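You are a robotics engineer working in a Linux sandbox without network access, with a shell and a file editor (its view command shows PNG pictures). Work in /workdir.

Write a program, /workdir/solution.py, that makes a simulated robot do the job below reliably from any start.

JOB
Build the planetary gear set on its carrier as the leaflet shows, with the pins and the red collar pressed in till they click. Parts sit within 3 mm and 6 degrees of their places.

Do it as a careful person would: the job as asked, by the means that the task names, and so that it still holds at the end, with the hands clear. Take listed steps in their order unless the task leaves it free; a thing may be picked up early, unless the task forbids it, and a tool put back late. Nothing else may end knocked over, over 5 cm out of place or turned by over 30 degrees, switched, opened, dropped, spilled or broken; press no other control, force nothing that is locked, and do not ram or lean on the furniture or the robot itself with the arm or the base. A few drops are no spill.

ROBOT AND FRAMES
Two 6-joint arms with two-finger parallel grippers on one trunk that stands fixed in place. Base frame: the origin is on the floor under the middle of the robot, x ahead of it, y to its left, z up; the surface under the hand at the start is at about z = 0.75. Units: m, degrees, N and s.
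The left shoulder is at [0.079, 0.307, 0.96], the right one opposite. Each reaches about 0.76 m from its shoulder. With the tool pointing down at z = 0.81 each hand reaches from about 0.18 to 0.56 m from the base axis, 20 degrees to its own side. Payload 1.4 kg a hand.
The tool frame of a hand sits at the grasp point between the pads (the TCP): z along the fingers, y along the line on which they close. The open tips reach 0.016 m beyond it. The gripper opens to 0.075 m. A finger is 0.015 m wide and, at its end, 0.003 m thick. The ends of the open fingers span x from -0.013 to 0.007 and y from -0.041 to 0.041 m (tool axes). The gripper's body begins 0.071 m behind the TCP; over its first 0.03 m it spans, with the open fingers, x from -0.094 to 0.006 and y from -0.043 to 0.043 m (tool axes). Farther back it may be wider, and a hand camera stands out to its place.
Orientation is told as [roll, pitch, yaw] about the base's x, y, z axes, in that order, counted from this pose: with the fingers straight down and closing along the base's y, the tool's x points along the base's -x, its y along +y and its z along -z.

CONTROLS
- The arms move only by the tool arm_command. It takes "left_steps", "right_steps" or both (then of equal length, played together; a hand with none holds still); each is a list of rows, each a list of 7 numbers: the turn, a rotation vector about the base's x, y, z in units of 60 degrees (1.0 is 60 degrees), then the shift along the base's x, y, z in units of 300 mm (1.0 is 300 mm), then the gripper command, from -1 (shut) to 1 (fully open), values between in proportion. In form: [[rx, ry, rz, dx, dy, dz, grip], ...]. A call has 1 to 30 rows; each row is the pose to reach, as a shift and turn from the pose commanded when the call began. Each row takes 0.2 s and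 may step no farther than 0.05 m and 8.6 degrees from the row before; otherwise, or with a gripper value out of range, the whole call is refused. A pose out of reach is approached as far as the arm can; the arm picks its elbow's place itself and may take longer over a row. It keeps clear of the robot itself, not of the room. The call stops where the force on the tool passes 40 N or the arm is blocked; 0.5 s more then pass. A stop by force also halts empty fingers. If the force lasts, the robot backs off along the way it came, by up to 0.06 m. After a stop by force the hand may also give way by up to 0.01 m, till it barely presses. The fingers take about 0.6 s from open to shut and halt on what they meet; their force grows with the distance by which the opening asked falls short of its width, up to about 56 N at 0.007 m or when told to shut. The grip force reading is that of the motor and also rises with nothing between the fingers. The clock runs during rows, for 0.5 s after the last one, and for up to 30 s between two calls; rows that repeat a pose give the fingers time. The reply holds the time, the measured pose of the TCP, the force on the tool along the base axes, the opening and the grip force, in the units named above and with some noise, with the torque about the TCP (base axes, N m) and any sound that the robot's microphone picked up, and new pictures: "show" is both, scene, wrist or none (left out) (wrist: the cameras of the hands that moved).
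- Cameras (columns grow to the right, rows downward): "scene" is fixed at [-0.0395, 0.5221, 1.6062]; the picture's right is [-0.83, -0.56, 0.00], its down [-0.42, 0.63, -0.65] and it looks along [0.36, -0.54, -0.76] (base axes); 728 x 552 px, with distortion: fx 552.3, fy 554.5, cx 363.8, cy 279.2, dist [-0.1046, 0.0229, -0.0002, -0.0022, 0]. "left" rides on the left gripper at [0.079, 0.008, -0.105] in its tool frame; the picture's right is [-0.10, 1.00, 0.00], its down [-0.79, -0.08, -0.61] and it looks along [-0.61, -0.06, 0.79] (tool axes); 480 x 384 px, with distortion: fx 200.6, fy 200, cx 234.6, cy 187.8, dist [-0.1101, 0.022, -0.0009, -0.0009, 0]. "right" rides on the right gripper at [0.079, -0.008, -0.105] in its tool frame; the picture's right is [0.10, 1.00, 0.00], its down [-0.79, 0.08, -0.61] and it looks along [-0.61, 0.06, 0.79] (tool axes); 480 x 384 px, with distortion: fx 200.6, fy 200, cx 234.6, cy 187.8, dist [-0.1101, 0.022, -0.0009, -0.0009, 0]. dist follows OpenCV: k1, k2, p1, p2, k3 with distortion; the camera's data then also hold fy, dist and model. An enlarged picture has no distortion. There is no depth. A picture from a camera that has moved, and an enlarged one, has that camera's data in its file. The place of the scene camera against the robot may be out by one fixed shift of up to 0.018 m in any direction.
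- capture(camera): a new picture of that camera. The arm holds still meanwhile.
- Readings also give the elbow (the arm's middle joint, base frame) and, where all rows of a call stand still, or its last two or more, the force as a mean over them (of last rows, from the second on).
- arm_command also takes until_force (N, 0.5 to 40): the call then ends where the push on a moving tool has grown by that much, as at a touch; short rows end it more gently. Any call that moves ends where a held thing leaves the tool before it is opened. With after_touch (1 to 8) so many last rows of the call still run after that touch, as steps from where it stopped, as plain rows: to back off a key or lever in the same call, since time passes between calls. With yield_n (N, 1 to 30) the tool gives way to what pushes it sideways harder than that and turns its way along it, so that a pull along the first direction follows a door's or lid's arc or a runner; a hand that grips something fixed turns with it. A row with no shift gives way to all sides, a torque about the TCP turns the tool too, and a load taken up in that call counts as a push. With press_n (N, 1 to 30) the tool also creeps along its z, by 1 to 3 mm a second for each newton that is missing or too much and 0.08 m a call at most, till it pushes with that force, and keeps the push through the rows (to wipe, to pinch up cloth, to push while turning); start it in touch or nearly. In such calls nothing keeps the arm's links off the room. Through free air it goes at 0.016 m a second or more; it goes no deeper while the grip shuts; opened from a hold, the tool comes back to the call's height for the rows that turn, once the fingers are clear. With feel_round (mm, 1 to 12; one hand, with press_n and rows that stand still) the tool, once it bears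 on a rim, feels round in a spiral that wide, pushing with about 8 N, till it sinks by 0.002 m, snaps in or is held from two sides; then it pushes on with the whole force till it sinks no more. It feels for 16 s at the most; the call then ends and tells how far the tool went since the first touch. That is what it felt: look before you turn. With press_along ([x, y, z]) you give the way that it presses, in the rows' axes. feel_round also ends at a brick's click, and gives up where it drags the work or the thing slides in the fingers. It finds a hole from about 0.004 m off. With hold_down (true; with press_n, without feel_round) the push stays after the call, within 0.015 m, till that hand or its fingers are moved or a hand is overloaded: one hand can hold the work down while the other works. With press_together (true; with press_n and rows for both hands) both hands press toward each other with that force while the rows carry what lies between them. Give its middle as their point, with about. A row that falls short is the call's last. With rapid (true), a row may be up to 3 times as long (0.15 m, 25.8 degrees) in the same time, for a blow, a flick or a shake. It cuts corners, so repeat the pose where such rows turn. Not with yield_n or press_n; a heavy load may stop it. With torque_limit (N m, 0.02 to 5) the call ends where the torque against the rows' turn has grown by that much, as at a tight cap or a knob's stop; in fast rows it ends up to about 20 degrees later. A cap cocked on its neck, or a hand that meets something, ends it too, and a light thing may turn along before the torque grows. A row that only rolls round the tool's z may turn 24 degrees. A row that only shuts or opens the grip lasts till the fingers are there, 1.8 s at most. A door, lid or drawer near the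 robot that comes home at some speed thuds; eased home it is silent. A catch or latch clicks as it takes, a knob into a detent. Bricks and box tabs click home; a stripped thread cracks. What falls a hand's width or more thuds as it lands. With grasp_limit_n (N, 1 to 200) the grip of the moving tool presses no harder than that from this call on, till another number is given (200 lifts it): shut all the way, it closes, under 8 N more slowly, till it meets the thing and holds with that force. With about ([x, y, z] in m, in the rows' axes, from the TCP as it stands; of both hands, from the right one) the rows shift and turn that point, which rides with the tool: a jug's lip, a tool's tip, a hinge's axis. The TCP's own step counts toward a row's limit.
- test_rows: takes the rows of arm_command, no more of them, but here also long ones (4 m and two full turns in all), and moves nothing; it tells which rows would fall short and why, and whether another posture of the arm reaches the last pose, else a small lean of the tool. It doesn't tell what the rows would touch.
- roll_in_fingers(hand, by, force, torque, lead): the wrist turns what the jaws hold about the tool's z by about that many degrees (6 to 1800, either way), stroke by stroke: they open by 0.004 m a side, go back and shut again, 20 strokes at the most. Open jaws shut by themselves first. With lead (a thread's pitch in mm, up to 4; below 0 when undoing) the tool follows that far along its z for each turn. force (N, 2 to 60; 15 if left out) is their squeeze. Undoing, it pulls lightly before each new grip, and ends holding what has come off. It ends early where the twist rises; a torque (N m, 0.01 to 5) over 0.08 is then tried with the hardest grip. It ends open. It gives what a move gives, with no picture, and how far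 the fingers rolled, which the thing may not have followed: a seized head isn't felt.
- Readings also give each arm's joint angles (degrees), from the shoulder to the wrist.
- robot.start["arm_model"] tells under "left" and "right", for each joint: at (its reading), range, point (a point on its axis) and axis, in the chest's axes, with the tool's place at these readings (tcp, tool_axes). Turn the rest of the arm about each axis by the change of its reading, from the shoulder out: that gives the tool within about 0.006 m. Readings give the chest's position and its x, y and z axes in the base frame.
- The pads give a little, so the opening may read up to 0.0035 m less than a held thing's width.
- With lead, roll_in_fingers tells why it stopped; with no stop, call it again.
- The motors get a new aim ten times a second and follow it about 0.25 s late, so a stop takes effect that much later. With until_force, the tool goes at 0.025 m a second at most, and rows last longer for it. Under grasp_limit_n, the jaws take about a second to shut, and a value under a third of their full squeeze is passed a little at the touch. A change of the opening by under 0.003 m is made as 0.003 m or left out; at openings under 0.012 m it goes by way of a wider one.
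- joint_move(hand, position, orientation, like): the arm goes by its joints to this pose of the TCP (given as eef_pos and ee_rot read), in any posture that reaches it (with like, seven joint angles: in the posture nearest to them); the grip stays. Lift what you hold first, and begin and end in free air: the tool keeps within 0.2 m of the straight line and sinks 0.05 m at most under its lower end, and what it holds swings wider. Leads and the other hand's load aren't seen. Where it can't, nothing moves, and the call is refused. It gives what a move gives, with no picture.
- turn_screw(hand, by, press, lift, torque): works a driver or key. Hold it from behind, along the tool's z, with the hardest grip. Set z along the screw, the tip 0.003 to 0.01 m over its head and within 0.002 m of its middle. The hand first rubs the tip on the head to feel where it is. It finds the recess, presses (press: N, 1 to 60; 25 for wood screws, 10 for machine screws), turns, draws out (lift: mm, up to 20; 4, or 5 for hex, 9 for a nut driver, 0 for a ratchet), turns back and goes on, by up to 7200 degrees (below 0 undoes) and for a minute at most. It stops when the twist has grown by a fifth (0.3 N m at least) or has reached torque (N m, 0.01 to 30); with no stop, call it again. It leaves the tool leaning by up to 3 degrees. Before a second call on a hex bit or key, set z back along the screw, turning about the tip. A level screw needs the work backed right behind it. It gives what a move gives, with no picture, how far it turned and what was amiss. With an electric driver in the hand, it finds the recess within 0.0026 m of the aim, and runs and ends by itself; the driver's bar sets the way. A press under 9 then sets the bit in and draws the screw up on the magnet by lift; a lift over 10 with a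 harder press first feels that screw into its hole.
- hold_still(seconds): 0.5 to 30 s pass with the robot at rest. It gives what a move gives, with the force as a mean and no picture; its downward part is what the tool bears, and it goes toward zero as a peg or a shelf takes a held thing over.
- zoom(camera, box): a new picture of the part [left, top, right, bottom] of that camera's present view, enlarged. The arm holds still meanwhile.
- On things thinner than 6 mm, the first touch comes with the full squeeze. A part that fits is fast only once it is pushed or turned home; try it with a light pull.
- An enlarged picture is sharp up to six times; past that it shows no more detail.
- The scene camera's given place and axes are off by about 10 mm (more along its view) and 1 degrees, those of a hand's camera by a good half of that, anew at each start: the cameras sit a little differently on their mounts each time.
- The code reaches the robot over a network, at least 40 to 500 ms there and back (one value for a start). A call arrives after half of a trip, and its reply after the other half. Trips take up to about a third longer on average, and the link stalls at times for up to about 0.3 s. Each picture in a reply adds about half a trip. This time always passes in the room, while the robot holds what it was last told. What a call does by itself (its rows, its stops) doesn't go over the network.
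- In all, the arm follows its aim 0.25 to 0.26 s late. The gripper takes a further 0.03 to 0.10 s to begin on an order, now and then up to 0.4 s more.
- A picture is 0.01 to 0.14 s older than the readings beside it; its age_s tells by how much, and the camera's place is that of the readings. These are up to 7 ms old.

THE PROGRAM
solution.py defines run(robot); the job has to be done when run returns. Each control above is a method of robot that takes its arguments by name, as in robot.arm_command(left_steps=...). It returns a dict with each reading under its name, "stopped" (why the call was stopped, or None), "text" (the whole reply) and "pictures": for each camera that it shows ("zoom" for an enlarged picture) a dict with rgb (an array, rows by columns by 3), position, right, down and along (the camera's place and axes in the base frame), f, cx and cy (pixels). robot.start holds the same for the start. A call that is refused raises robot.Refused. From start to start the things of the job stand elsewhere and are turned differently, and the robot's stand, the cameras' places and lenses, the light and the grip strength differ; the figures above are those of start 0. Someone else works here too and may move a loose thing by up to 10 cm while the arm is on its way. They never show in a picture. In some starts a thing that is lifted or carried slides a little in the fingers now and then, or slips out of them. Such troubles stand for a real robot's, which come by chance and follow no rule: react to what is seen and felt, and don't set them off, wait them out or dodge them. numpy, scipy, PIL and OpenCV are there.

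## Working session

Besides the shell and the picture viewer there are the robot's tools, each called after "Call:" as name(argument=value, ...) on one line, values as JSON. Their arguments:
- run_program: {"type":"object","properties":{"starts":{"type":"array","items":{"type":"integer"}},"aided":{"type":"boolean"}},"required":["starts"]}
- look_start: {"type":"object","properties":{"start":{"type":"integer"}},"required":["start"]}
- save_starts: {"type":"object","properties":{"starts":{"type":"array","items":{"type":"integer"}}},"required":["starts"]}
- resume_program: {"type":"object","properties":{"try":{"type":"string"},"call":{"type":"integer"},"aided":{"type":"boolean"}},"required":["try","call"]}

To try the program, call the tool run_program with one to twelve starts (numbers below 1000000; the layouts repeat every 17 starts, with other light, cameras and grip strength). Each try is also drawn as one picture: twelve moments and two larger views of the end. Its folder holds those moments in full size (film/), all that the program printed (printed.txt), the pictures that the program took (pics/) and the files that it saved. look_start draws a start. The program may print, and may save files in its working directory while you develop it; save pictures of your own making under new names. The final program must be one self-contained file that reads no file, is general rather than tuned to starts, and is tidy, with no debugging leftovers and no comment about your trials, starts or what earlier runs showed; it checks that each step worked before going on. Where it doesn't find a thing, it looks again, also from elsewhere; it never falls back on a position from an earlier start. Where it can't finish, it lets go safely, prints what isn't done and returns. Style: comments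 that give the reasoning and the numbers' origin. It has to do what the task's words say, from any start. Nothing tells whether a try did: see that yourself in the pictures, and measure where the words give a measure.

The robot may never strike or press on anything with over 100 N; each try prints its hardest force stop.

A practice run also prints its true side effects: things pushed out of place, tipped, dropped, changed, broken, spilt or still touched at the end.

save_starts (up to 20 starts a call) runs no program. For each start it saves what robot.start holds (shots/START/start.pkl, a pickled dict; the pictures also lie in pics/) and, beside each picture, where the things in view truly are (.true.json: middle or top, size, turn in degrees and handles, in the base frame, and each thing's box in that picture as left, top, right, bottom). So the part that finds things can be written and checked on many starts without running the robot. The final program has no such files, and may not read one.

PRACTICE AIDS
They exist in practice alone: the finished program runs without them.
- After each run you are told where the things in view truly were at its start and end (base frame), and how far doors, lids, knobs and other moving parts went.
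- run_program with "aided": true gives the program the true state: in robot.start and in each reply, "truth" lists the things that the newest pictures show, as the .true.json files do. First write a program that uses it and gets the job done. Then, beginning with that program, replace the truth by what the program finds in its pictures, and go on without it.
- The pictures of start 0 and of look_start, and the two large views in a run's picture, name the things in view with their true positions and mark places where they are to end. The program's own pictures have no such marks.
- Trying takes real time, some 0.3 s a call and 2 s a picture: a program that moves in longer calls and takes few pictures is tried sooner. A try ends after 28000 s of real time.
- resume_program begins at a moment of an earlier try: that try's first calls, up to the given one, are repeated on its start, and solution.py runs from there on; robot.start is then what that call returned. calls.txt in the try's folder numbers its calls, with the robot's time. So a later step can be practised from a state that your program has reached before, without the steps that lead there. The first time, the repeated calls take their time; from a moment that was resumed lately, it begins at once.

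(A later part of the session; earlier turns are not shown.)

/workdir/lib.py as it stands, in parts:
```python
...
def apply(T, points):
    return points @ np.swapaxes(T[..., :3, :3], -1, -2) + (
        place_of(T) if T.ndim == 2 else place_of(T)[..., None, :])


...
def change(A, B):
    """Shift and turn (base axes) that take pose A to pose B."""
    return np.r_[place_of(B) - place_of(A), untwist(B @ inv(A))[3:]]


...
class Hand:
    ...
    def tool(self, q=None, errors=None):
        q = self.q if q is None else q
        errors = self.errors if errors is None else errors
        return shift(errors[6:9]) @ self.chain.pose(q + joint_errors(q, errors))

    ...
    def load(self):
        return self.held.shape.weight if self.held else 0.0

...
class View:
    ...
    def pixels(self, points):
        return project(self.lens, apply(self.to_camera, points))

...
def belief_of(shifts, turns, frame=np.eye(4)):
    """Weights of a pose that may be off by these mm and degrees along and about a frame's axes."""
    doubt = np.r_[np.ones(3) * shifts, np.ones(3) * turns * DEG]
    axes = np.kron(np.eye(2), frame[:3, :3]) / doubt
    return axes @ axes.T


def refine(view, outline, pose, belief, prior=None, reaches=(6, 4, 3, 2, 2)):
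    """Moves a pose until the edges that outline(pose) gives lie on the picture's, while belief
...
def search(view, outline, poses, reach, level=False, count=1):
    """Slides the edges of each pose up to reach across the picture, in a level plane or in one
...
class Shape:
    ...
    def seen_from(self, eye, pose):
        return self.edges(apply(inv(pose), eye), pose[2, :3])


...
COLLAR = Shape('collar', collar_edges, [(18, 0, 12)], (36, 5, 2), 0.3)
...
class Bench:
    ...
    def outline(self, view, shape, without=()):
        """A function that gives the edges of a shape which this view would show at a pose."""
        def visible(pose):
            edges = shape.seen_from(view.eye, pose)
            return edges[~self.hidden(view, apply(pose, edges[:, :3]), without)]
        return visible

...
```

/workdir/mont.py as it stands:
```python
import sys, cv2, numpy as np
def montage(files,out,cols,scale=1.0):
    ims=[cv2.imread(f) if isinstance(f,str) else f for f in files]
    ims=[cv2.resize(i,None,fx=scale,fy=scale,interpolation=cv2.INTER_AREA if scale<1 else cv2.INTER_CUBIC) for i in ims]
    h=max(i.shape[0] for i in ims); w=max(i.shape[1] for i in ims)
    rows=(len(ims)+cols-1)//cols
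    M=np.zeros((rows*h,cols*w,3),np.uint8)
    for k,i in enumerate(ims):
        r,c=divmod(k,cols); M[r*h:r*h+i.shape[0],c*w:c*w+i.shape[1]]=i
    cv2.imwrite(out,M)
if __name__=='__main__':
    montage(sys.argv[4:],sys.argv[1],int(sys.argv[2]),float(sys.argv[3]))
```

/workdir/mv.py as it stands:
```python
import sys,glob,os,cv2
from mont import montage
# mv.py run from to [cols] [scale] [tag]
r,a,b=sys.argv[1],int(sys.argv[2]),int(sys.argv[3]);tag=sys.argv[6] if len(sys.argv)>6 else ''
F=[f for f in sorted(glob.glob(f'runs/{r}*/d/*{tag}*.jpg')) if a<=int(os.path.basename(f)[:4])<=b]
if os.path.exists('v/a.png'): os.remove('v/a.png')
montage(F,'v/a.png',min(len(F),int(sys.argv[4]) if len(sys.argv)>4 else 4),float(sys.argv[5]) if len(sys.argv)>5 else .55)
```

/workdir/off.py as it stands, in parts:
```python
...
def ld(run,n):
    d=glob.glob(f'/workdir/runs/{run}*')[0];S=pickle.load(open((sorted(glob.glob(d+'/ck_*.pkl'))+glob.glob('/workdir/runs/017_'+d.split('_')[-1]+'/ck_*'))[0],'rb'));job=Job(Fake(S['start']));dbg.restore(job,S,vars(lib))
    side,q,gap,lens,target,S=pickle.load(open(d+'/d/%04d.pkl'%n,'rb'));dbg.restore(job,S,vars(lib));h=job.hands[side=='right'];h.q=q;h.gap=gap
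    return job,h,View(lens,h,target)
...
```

```bash
cd /workdir && python3 - <<'E'
import pickle,glob
for run,ns in (('026_start6',(609,702,826)),('026_start5',(900,))):
  for n in ns:
    f=[f for f in sorted(glob.glob(f'runs/{run}/d/*.pkl')) if int(f[-8:-4])>=n][0]
    T=pickle.load(open(f,'rb'))[-1]['truth']
    print(f[-8:-4],[([round(v*1000) for v in t['centre']],t['tilt']) for t in T if t['name']=='pinion pin'])
E
./lg 026_start5 820 1100 'options|carrier|lifted|gripped|CARRY|travel' | cut -c1-130 | grep -v -E "sink (36|27|20|15|12|9|6|4|2) " | tail -75
```

```text
0609 [([546, 19, 792], 3), ([511, 55, 792], 3), ([475, 20, 792], 1), ([510, -15, 792], 0)]
0702 [([546, 19, 792], 3), ([511, 55, 792], 3), ([475, 20, 792], 1), ([510, -15, 792], 0)]
0826 [([545, 19, 792], 2), ([510, 55, 792], 1), ([475, 20, 792], 1), ([510, -15, 792], 0)]
0905 [([561, 36, 792], 2), ([525, 70, 792], 1), ([560, 105, 792], 1), ([596, 70, 792], 2)]
 890 INSERT ring gear [0.0 0.0 0.0]
 891 held 1 0.84 [-5.1 -3.3 1.5 -0.6 0.6 -3.9] 10.90 ring gear [553.0 65.0 839.0] yaw -144.0 tilt 1
 892    sink 38 [0.1 2.4 5.8 0.4 -0.6 -0.1] [-3.1 -1.8 -4.9] 10.90
 893    sink 35 [1.9 1.2 6.4 0.5 -0.7 0.0] [0.3 0.0 -3.2] 10.90
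 894    sink 32 [0.8 -0.4 0.1 -0.2 -0.3 0.1] [-1.0 -1.2 -3.8] 10.90
 895 held 1 0.85 [-0.1 0.0 -0.0 0.1 0.0 0.1] 10.90 ring gear [560.0 69.0 825.0] yaw -140.0 tilt 0
 896    sink 29 [0.7 -0.6 1.1 -0.2 -0.2 0.3] [0.1 0.0 -3.3] 10.90
 898    sink 25 [0.5 -0.7 -0.4 -0.2 -0.1 0.3] [0.9 -0.3 -3.5] 10.90
 899 held 1 0.83 [-0.1 0.0 -0.0 0.0 0.1 0.2] 10.90 ring gear [559.0 69.0 817.0] yaw -140.0 tilt 0
 900    sink 23 [0.2 -0.8 -0.2 -0.2 -0.1 0.4] [-0.6 -0.2 -3.9] 10.90
 901    sink 21.00 [0.3 -0.8 -0.3 -0.2 -0.1 0.4] [-0.4 0.3 -3.7] 10.90
 902    sink 17.91 [0.7 -0.3 0.6 -0.1 -0.2 0.3] [-0.2 0.7 -4.0] 10.90
 903    sink 14.83 [1.4 -0.0 1.6 -0.2 -0.3 0.3] [-0.4 -0.5 -4.0] 10.90
 904    sink 11.74 [1.7 -0.0 4.5 0.1 -0.8 0.2] [1.1 1.3 -1.3] 10.90
 904 reached 16.22 entry 20 lowest 8.66
 905 held 1 0.80 [-0.0 -0.1 -0.0 -0.1 0.0 0.1] 10.90 centre gear [560.0 70.0 797.0] yaw -32.0 tilt 0
 905 miss [1.5 -0.2 16.3] [-0.0 -0.7 0.4] ring gear [561.0 70.0 809.0] yaw -140.0 tilt 1
 906 FEEL [[0.0009, 0.0008, -0.0035]]
 907 held 1 0.37 [-0.2 0.2 4.1 0.8 2.0 1.0] 10.90 needle thrust bearing [561.0 70.0 784.0] yaw -146.0 tilt 0
 907 miss [4.0 2.3 3.2] [3.8 -1.5 2.4] ring gear [561.0 71.0 792.0] yaw -140.0 tilt 0
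 911 SEATED 0.57 [-0.1 0.6 -0.7 0.0 0.1 -2.1] ring gear [561.0 71.0 792.0] yaw -145.0 tilt 0
 916 spot star plate [9.9 9.1] [-0.1 -0.3 0.2 0.2 -0.9 -0.1] [401.8 107.2 764.3] star plate [405.0 106.0 764.0] yaw -45.0 tilt 0
 916 PICK left star plate [397.3 107.0 778.0 0.0 24.9 -0.0]
 918 spot star plate [9.5] [0.3 -0.0 0.9 -0.1 0.0 0.2] [401.6 107.0 764.5] star plate [405.0 106.0 764.0] yaw -45.0 tilt 0
 919    sink 36.00 [-1.1 1.1 -3.7 0.3 0.4 -0.1] [1.0 -0.1 -0.2] 56.00
 924 spot star plate [8.3] [0.1 0.6 -0.3 0.0 -0.0 0.1] [402.0 106.9 765.5] star plate [405.0 106.0 764.0] yaw -45.0 tilt 0
 929    sink 0 [-0.2 -0.3 -0.0 -0.0 -0.1 -0.3] [0.9 0.1 0.8] 56.00
 933 held 1 0.86 [0.7 1.0 0.0 -0.4 -0.2 -0.5] 41.60 star plate [558.0 70.0 836.0] yaw -91.0 tilt 1
 933 INSERT star plate [0.0 0.0 21.0]
 934 held 1 0.85 [-0.0 0.0 0.0 -0.0 0.0 -0.0] 41.60 star plate [558.0 70.0 836.0] yaw -91.0 tilt 1
 935    sink 25 [-0.1 0.1 1.7 0.0 -0.4 -0.6] [-2.2 0.6 -0.7] 41.60
 936    sink 22 [1.5 -0.5 3.6 -0.1 -0.7 -0.3] [0.8 0.3 -0.9] 41.60
 937    sink 19 [-0.3 0.1 -0.5 0.1 -0.2 -0.1] [0.7 -0.2 -0.6] 41.60
 938 held 1 0.85 [-0.0 -0.0 -0.0 0.1 0.0 0.1] 41.60 star plate [557.0 70.0 824.0] yaw -89.0 tilt 0
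 939    sink 16 [-1.2 0.3 0.6 0.2 -0.0 0.0] [-1.2 -0.2 -0.7] 41.60
 940    sink 14 [-1.2 0.1 -1.2 0.2 0.1 -0.0] [-1.4 0.7 -1.5] 41.60
 942 held 1 0.87 [-0.1 0.0 0.0 -0.1 0.0 -0.0] 41.60 star plate [557.0 70.0 818.0] yaw -89.0 tilt 0
 943    sink 10 [0.2 -0.7 -0.7 0.1 0.0 -0.0] [-1.3 0.5 -1.0] 41.60
 944    sink 8.00 [1.3 -1.0 0.7 0.1 -0.1 -0.0] [0.2 0.5 -1.1] 41.60
 945    sink 5.33 [0.9 -0.9 2.0 -0.1 -0.4 -0.1] [2.6 0.1 2.2] 41.60
 945 reached 7.38 entry 7 lowest 0.00
 946 held 1 0.86 [-0.0 -0.1 -0.0 0.0 0.0 0.0] 41.60 star plate [559.0 69.0 813.0] yaw -89.0 tilt 1
 946 miss [-0.4 -0.4 7.8] [-0.1 -0.3 0.0] star plate [559.0 69.0 813.0] yaw -89.0 tilt 1
 947 STOPPED  3 (left hand): it sank and bears again, or is held from two sides
 947 FEEL [[0.0006, -0.0008, -0.0078]]
 948 held 1 0.94 [0.0 0.1 0.0 0.1 -0.1 0.1] 41.60 star plate [560.0 69.0 805.0] yaw -88.0 tilt 1
 948 miss [0.5 -0.7 -0.1] [0.8 -0.7 1.5] star plate [560.0 69.0 805.0] yaw -88.0 tilt 1
 952 SEATED 0.91 [0.1 -0.7 -0.3 0.2 0.1 1.5] star plate [560.0 69.0 805.0] yaw -88.0 tilt 0
 956 spot collar [10.0 9.2] [-2.4 -2.2 0.7 0.1 0.1 -0.0] [482.2 -66.0 755.8] lock collar [485.0 -68.0 756.0] yaw 123.0 tilt 0
 956 PICK left collar [475.3 -63.9 769.6 -43.4 24.6 -0.0]
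 959 spot collar [9.9] [1.5 1.5 -0.1 -1.3 -1.4 2.3] [479.8 -68.2 756.5] lock collar [485.0 -68.0 756.0] yaw 123.0 tilt 0
 960    sink 36.00 [-5.0 -1.2 -8.9 0.3 0.7 -1.2] [2.3 -0.8 -0.2] 52.80
 965 spot collar [9.5] [-0.2 0.4 -0.3 -0.2 0.1 -0.1] [481.1 -66.6 756.5] lock collar [485.0 -68.0 756.0] yaw 123.0 tilt 0
 970    sink 0 [0.3 0.0 0.7 -0.1 -0.2 -0.0] [-1.0 -0.8 0.4] 52.80
 974 held 1 0.90 [0.8 1.4 0.5 0.5 1.6 0.0] 34.70 lock collar [557.0 67.0 837.0] yaw 141.0 tilt 2
 974 INSERT collar [0.0 0.0 26.0]
 975 held 1 None None 34.70 lock collar [557.0 67.0 837.0] yaw 141.0 tilt 2
 977    sink 24 [-1.4 -0.8 -3.1 -0.0 0.0 -0.6] [2.0 -0.5 -0.5] 34.70
 978    sink 21 [-0.9 -1.0 -0.0 -0.1 -0.1 -0.6] [2.2 -0.8 -0.3] 34.70
 979 held 1 None None 34.70 lock collar [559.0 68.0 835.0] yaw 143.0 tilt 0
 980    sink 18 [-0.9 -1.0 0.3 -0.1 -0.0 -0.2] [0.7 -1.0 -0.9] 34.70
 981    sink 16 [-0.3 -1.1 2.1 -0.3 -0.2 -0.2] [0.6 -0.1 0.0] 34.70
 982    sink 14 [0.9 -0.1 2.6 -0.3 -0.4 -0.1] [0.6 0.0 0.7] 34.70
 983 held 1 None None 34.70 lock collar [561.0 69.0 830.0] yaw 143.0 tilt 1
 985    sink 10 [-0.0 0.4 0.8 -0.4 -0.4 -0.1] [-0.4 0.0 -1.4] 34.70
 986    sink 8 [0.7 0.1 2.2 -0.4 -0.5 -0.1] [-1.0 0.2 0.4] 34.70
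 988 reached 7.55 entry 9
 989 push 8 [-1.6 0.8 -1.2 -0.2 0.3 0.0] [-3.0 1.6 8.9] False
 990 push 12 [-1.8 1.1 -1.9 0.0 0.6 -0.0] [0.8 -1.5 14.5] False
 991 push 16 [-3.6 1.3 -3.5 0.1 1.2 -0.1] [-3.5 0.3 17.0] False
 992 TEXT heard: snap
 992 push 20 [-5.4 2.0 -6.5 0.3 1.6 -0.1] [-1.8 0.1 19.6] True
 994 held 1 None None 34.70 star plate [560.0 69.0 805.0] yaw -88.0 tilt 0
 994 miss [-1.0 0.4 0.3] [-0.0 0.3 0.0] lock collar [560.0 70.0 814.0] yaw 144.0 tilt 0
 998 SEATED 0.62 [-0.1 -0.1 0.4 -2.2 -2.8 -2.9] lock collar [560.0 70.0 814.0] yaw 144.0 tilt 0
```

```bash
cd /workdir && python3 mv.py 026_start5 974 998 4 0.5
```

```text
(no output)
```

View /workdir/v/a.png

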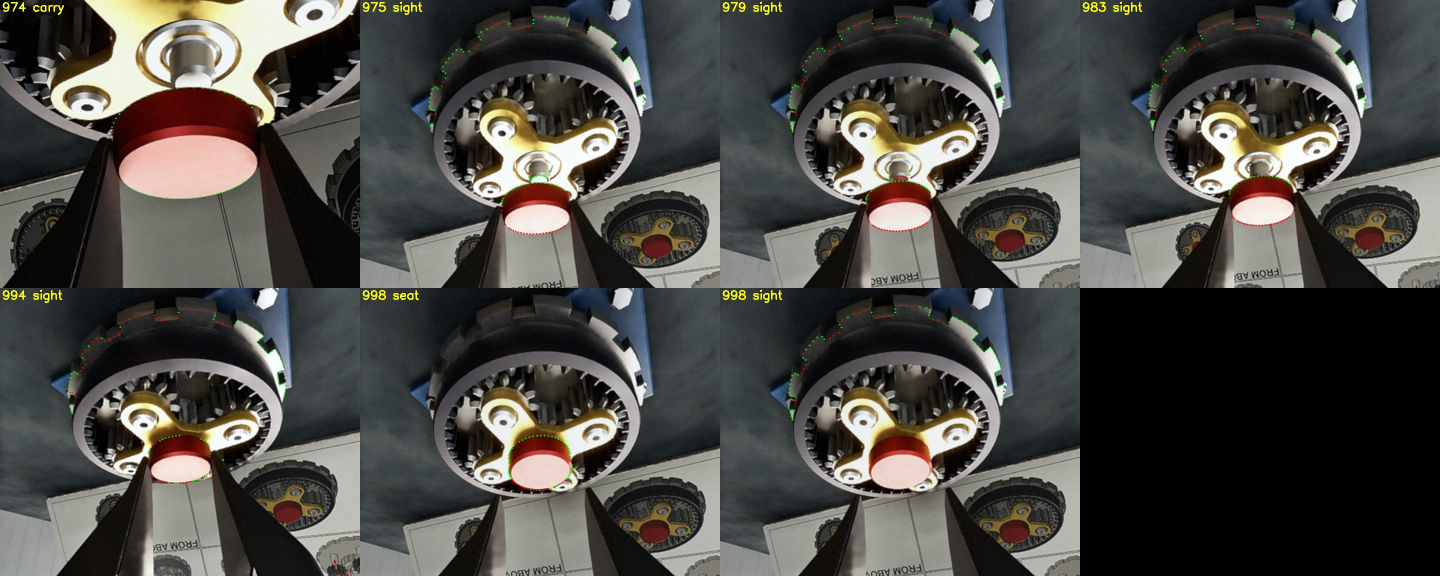

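```bash
cd /workdir && cat off.py ed.py; cat > o14.py <<'E'
from off import *
for n in (975,979,983):
    job,hand,view=ld('026_start5',n)
    part=hand.held
    pose=view.tool@hand.in_hand
    out=job.bench.outline(view,COLLAR,[part])
    print(len(out(pose)),len(COLLAR.seen_from(view.eye,pose)))
    for s,p in search(view,out,[pose],8,count=3):
        f=refine(view,out,p,belief_of([1,1.5,1.5],[3,3,8]),pose)
        print(round(s,2),change(pose,p)[:3].round(1),round(f.support,2),len(f.edges),change(pose,f.pose)[:3].round(1))
    f=refine(view,out,pose,belief_of([1,1.5,1.5],[3,3,8]),pose)
    e=out(pose);top=e[e[:,2]>10][::4]
    px=view.pixels(apply(pose,top[:,:3]))[len(top)//2]
    print(view.rgb[int(px[1])-6:int(px[1])+7,int(px[0])].round().astype(int).tolist())
E
python3 o14.py
```

```text
# offline helpers
import pickle,glob,json,re,cv2,numpy as np
from lib import *
from mont import montage
np.set_printoptions(precision=2,suppress=True,linewidth=170)
class Fake:
    def __init__(s,start): s.start=start
def mkview(hands,d):
    h=hands[d[0]];h.q=d[1];h.gap=d[2];v=View(d[3],h,d[4] if len(d)>4 else None)
    if v.target is None:
        r=v.pose[:3,:3]@[(240-d[3]['cx'])/d[3]['f'],(192-d[3]['cy'])/d[3]['f'],1];v.target=v.eye+r*(760-v.eye[2])/r[2]
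    return v
def load(f):
    D=pickle.load(open(f,'rb'));b=Bench();H={s:Worker(Fake(D['start']),s,b) for s in('left','right')}
    for s in H:
        if s in D: H[s].errors=np.r_[D[s]['errors'],0,0,0][:18]
    return D,b,H
NAMES={'pinion pin':PIN,'planet pinion':PINION,'centre gear':SUN,'ring gear':RING,'lock collar':COLLAR,'needle thrust bearing':BEARING,'star plate':STAR}
def truth(s):
    seen={}
    for f in sorted(glob.glob(f'/workdir/shots/{s%17}/**/*.true.json',recursive=True)):
        for t in json.load(open(f))['things']:
            if t['name'] in NAMES: seen[(t['name'],tuple(t['centre']))]=(NAMES[t['name']],np.array(t['centre'])*1000,t)
    L=list(seen.values());sp=[t for t in L if t[0] is STAR][0][1]
    return L,np.array([sp[0]+155,sp[1]-36,782])
def draw(v,E=None,T=None,s=2,im=None,agree=None,col=(0,255,0)):
    if im is None: im=cv2.resize(v.lens['rgb'][...,::-1],None,fx=s,fy=s,interpolation=cv2.INTER_CUBIC)
    if E is not None:
      for i,u in enumerate((v.pixels(apply(T,E[:,:3]))+.5)*s-.5):
        if abs(u).max()<1e4: cv2.circle(im,(int(u[0]*16),int(u[1]*16)),18,col if agree is None or agree[i]>.3 else (0,0,255),-1,cv2.LINE_AA,4)
    return im
def drawfit(f,s=2,im=None): return draw(f.view,f.edges,f.pose,s,im,f.agree)
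def fitdims(make,p0,free,items,its=4,doubt=(20,20,20,.2,.2,.2)):
    """items: [view,pose]; make(p)->edges(eye)"""
    p=np.array(p0,float)
    for it in range(its):
        H=1e-3*np.eye(len(free));g=0;fits=[]
        for item in items:
            v,T=item[:2];db=item[2] if len(item)>2 else doubt
            def ol(T,p=None):
                E=make(P if p is None else p)(apply(inv(T),v.eye));return E[~v.behind_fingers(apply(T,E[:,:3]))]
            P=p;f=refine(v,ol,T,db,prior=item[3] if len(item)>3 else None);item[1]=T=f.pose;fits.append(f);E=f.edges
            if len(E)<10: continue
            found,n,w=trace(v,E,T,3);X_=apply(T,E[:,:3]);u=v.pixels(X_);r=((found-u)*n).sum(1)
            Jt=np.stack([((v.pixels(X_+.01*e)-u)*n).sum(1)/.01 for e in np.eye(3)],1);J=np.c_[Jt,np.cross(X_-place_of(T),Jt)];Jp=[]
            for k in free:
                E2=ol(T,p+1e-3*np.eye(len(p))[k]);j=norm(E[:,None,:3]-E2[None,:,:3]).argmin(1);d=((v.pixels(apply(T,E2[j,:3]))-u)*n).sum(1)/1e-3;Jp.append(np.where(abs(d)<100,d,0))
            Jp=np.array(Jp).T;W=w/(1+(r/1.5)**2);B=np.diag(1/np.array(db)**2)
            Jp=Jp-J@np.linalg.solve((J.T*W)@J+B,(J.T*W)@Jp);H=H+(Jp.T*W)@Jp;g=g+(Jp.T*W)@r
        p[free]+=np.linalg.solve(H,g)
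    return p,np.sqrt(np.diag(np.linalg.inv(H))),fits
def cropfit(f,size=330,rad=None):
    u=f.view.pixels(apply(f.pose,f.edges[:,:3])) if len(f.edges) else np.array([[0,0],[480,384.]]);c=(u.max(0)+u.min(0))/2;w=(u.max(0)-u.min(0)).max()*.75+8;s=size/(2*w)
    im=cv2.warpAffine(f.view.lens['rgb'][...,::-1].copy(),np.array([[s,0,-(c[0]-w)*s],[0,s,-(c[1]-w)*s]]),(size,size),flags=cv2.INTER_CUBIC)
    if len(f.edges):
      for a,q in zip(f.agree,(u-c+w)*s): cv2.circle(im,(int(q[0]*16),int(q[1]*16)),16,(0,255,0) if a>.3 else (0,0,255),-1,cv2.LINE_AA,4)
    return im
def drawmap(b,s=.8):
    im=np.dstack([(b.clutter*255/290)*(b.clutter>22),b.bare*90+(b.clutter==TRAY)*60,((b.clutter>0)&(b.clutter<=22))*200]).astype(np.uint8)
    im[b.clutter>22]+=np.array([0,0,60],np.uint8)
    for p in b.parts:
        for r in p.rims(): im[b.footprint(r)]={PIN:(255,255,255),PINION:(0,255,255),SUN:(255,255,0),RING:(255,0,255)}.get(p.shape,(160,160,160))
    return cv2.resize(im[100:500,80:700][::-1,::-1],None,fx=s,fy=s,interpolation=cv2.INTER_AREA)
import lib,dbg
def ld(run,n):
    d=glob.glob(f'/workdir/runs/{run}*')[0];S=pickle.load(open((sorted(glob.glob(d+'/ck_*.pkl'))+glob.glob('/workdir/runs/017_'+d.split('_')[-1]+'/ck_*'))[0],'rb'));job=Job(Fake(S['start']));dbg.restore(job,S,vars(lib))
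    side,q,gap,lens,target,S=pickle.load(open(d+'/d/%04d.pkl'%n,'rb'));dbg.restore(job,S,vars(lib));h=job.hands[side=='right'];h.q=q;h.gap=gap
    return job,h,View(lens,h,target)
def nearest(job,p,shape=None): return min([x for x in job.bench.parts if shape in(None,x.shape)],key=lambda x:norm(x.middle-p))
def crop(v,p,r,size,*fits):
    c=v.pixels(p);w=r*v.lens['f']/apply(v.to_camera,p)[2];s=size/(2*w)
    im=cv2.warpAffine(v.lens['rgb'][...,::-1].copy(),np.array([[s,0,-(c[0]-w)*s],[0,s,-(c[1]-w)*s]]),(size,size),flags=cv2.INTER_CUBIC)
    for f in fits:
      if f is not None and len(f.edges):
        for a,q in zip(f.agree,(v.pixels(apply(f.pose,f.edges[:,:3]))-c+w)*s): cv2.circle(im,(int(q[0]*16),int(q[1]*16)),18,(0,255,0) if a>.3 else (0,0,255),-1,cv2.LINE_AA,4)
    return im
def label(im,t): cv2.putText(im,t,(3,14),0,.5,(0,255,255));return im
def sub(f,a,b):
    import glob
    f=glob.glob('/workdir/src/%s*'%f)[0];s=open(f).read();assert s.count(a)==1,(f,s.count(a),a);open(f,'w').write(s.replace(a,b))
def between(f,a,b,new):
    import glob
    f=glob.glob('/workdir/src/%s*'%f)[0];s=open(f).read();i=s.index(a);j=s.index(b,i+1) if b else len(s);open(f,'w').write(s[:i]+new+s[j:])Traceback (most recent call last):
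  File "/workdir/o14.py", line 3, in <module>
    job,hand,view=ld('026_start5',n)
                  ~~^^^^^^^^^^^^^^^^
  File "/workdir/off.py", line 66, in ld
    d=glob.glob(f'/workdir/runs/{run}*')[0];S=pickle.load(open((sorted(glob.glob(d+'/ck_*.pkl'))+glob.glob('/workdir/runs/017_'+d.split('_')[-1]+'/ck_*'))[0],'rb'));job=Job(Fake(S['start']));dbg.restore(job,S,vars(lib))
                                                                                                                                                                         ~~~^^^^^^^^^^^^^^^^^^
  File "/workdir/lib.py", line 1442, in __init__
    self.setbacks = (Trouble, robot.Refused)
                              ^^^^^^^^^^^^^
AttributeError: 'Fake' object has no attribute 'Refused'
```

```bash
cd /workdir && sed -i 's/^class Fake:/class Fake:\n    Refused=KeyError/' off.py && python3 o14.py
```

```text
44 62
0.55 [0.5 0.1 0.7] 0.45 48 [-0.   0.3 -0.1]
0.48 [1.3 2.  0.5] 0.45 48 [-0.1  0.3  0. ]
0.46 [-0.7 -1.4 -0.1] 0.45 48 [-0.   0.3  0. ]
[[245, 236, 230], [246, 236, 229], [245, 235, 228], [244, 233, 227], [245, 233, 227], [243, 233, 225], [223, 214, 207], [179, 171, 162], [155, 149, 140], [153, 149, 139], [153, 150, 141], [153, 150, 141], [152, 150, 140]]
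44 62
0.49 [0.5 0.2 0.7] 0.47 44 [ 0. -0.  0.]
0.36 [-0.5 -1.5  0.3] 0.47 44 [ 0. -0.  0.]
0.35 [1.5 1.8 1.2] 0.47 44 [ 0.  -0.1  0. ]
[[237, 232, 227], [238, 233, 227], [238, 233, 227], [237, 232, 226], [238, 232, 226], [229, 221, 217], [195, 186, 181], [164, 153, 147], [154, 145, 138], [154, 147, 140], [153, 148, 142], [153, 149, 142], [152, 150, 142]]
44 62
0.51 [ 0.3 -0.2  0.7] 0.5 44 [ 0.1 -0.3  0.2]
0.39 [1.  1.7 0.5] 0.5 44 [ 0.1 -0.2  0.2]
0.38 [-0.7 -1.9  0.2] 0.5 44 [ 0.1 -0.2  0.2]
[[248, 242, 236], [248, 242, 235], [248, 242, 235], [248, 241, 234], [247, 241, 234], [235, 229, 221], [196, 189, 181], [165, 158, 151], [160, 153, 145], [161, 155, 147], [159, 155, 147], [157, 155, 146], [155, 153, 145]]
```

```bash
cd /workdir && ./lg 026_start5 885 1100 | grep carrier | cut -c1-70
```

```text
 891 carrier 1.00 113 [1.3 -0.5 1.2 0.1 -0.1 0.5]
 895 carrier 1.00 118 [1.1 -0.3 1.1 0.1 -0.1 0.5]
 899 carrier 0.97 129 [1.2 -0.2 1.1 0.0 -0.1 0.5]
 905 carrier 0.86 125 [1.2 -0.4 0.8 0.1 -0.1 0.5]
 907 carrier 0.56 121 [0.6 -0.3 -0.5 -0.2 -0.2 -0.3]
 911 carrier 0.32 120 [0.2 0.2 -1.4 0.0 0.1 -1.3]
 934 carrier 0.81 78 [-1.0 -0.8 -0.3 -0.1 0.2 0.7]
 938 carrier 0.78 79 [-0.5 -0.5 -0.5 -0.1 0.1 0.8]
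 942 carrier 0.73 79 [-0.6 -0.5 -0.4 -0.1 0.2 0.8]
 946 carrier 0.79 103 [-0.6 -0.6 -0.7 -0.1 0.2 0.7]
 948 carrier 0.71 103 [-0.6 -0.9 -0.6 -0.1 0.2 0.7]
 952 carrier 0.73 107 [-0.3 -0.5 -0.4 -0.1 0.2 0.8]
 975 carrier 0.76 95 [0.0 -0.3 -0.2 -0.1 0.1 0.8]
 979 carrier 0.65 95 [-0.3 -0.2 -0.3 -0.1 0.1 0.9]
 983 carrier 0.64 85 [-0.4 -0.2 -0.6 -0.1 0.1 0.8]
 994 carrier 0.56 84 [-0.5 0.3 -0.9 -0.2 0.0 0.8]
 998 carrier 0.70 83 [-0.4 -0.1 -0.1 -0.1 0.1 0.9]
```

```bash
cd /workdir && for f in runs/0{17,26}_*/log.txt; do echo $f $(grep -A2 ' found' $f | tail -2 | awk '{print $8,$9,$10}'); done; grep -n "PLATFORM\|behind_platform" src/*.py | cut -c1-120
```

```text
runs/017_start0/log.txt -1.6 -5.0 -2.5 1.6 5.0 -2.4
runs/017_start16/log.txt -3.6 -3.1 -2.9 3.6 3.1 -3.5
runs/017_start5/log.txt 0.4 -0.2 -7.4 -0.4 0.2 -1.9
runs/026_start0/log.txt -1.1 -3.7 -2.5 1.1 3.7 -1.8
runs/026_start2/log.txt
runs/026_start5/log.txt 0.6 0.2 -5.6 -0.6 -0.2 -1.8
runs/026_start6/log.txt 0.1 0.0] [-0.7
src/m5_bench.py:5:PLATFORM = np.array([185.0, 440.0, 875.0])  # front, half width and top of the robot's own plate
src/m5_bench.py:10:def behind_platform(points, eye):
src/m5_bench.py:12:    share = (PLATFORM[2] - points[..., 2:]) / np.maximum(eye[..., 2:] - points[..., 2:], 1)
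src/m5_bench.py:14:    return ((np.minimum(crossing[..., 0], points[..., 0] + 25) < PLATFORM[0])
src/m5_bench.py:15:            & (abs(crossing[..., 1]) < PLATFORM[1]))
src/m5_bench.py:114:        height[(abs(self.spots[..., :2]) < PLATFORM[:2]).all(-1)] = PLATFORM[2]
src/m6_worker.py:75:        usable = (self.leeway(T) > 4 * DEG) & ~behind_platform(point, eye - 40 * X)
src/m8_handling.py:58:        cost += 20 * behind_platform(place_of(poses), place_of(poses @ self.mount()) + HOVER * Z)
```

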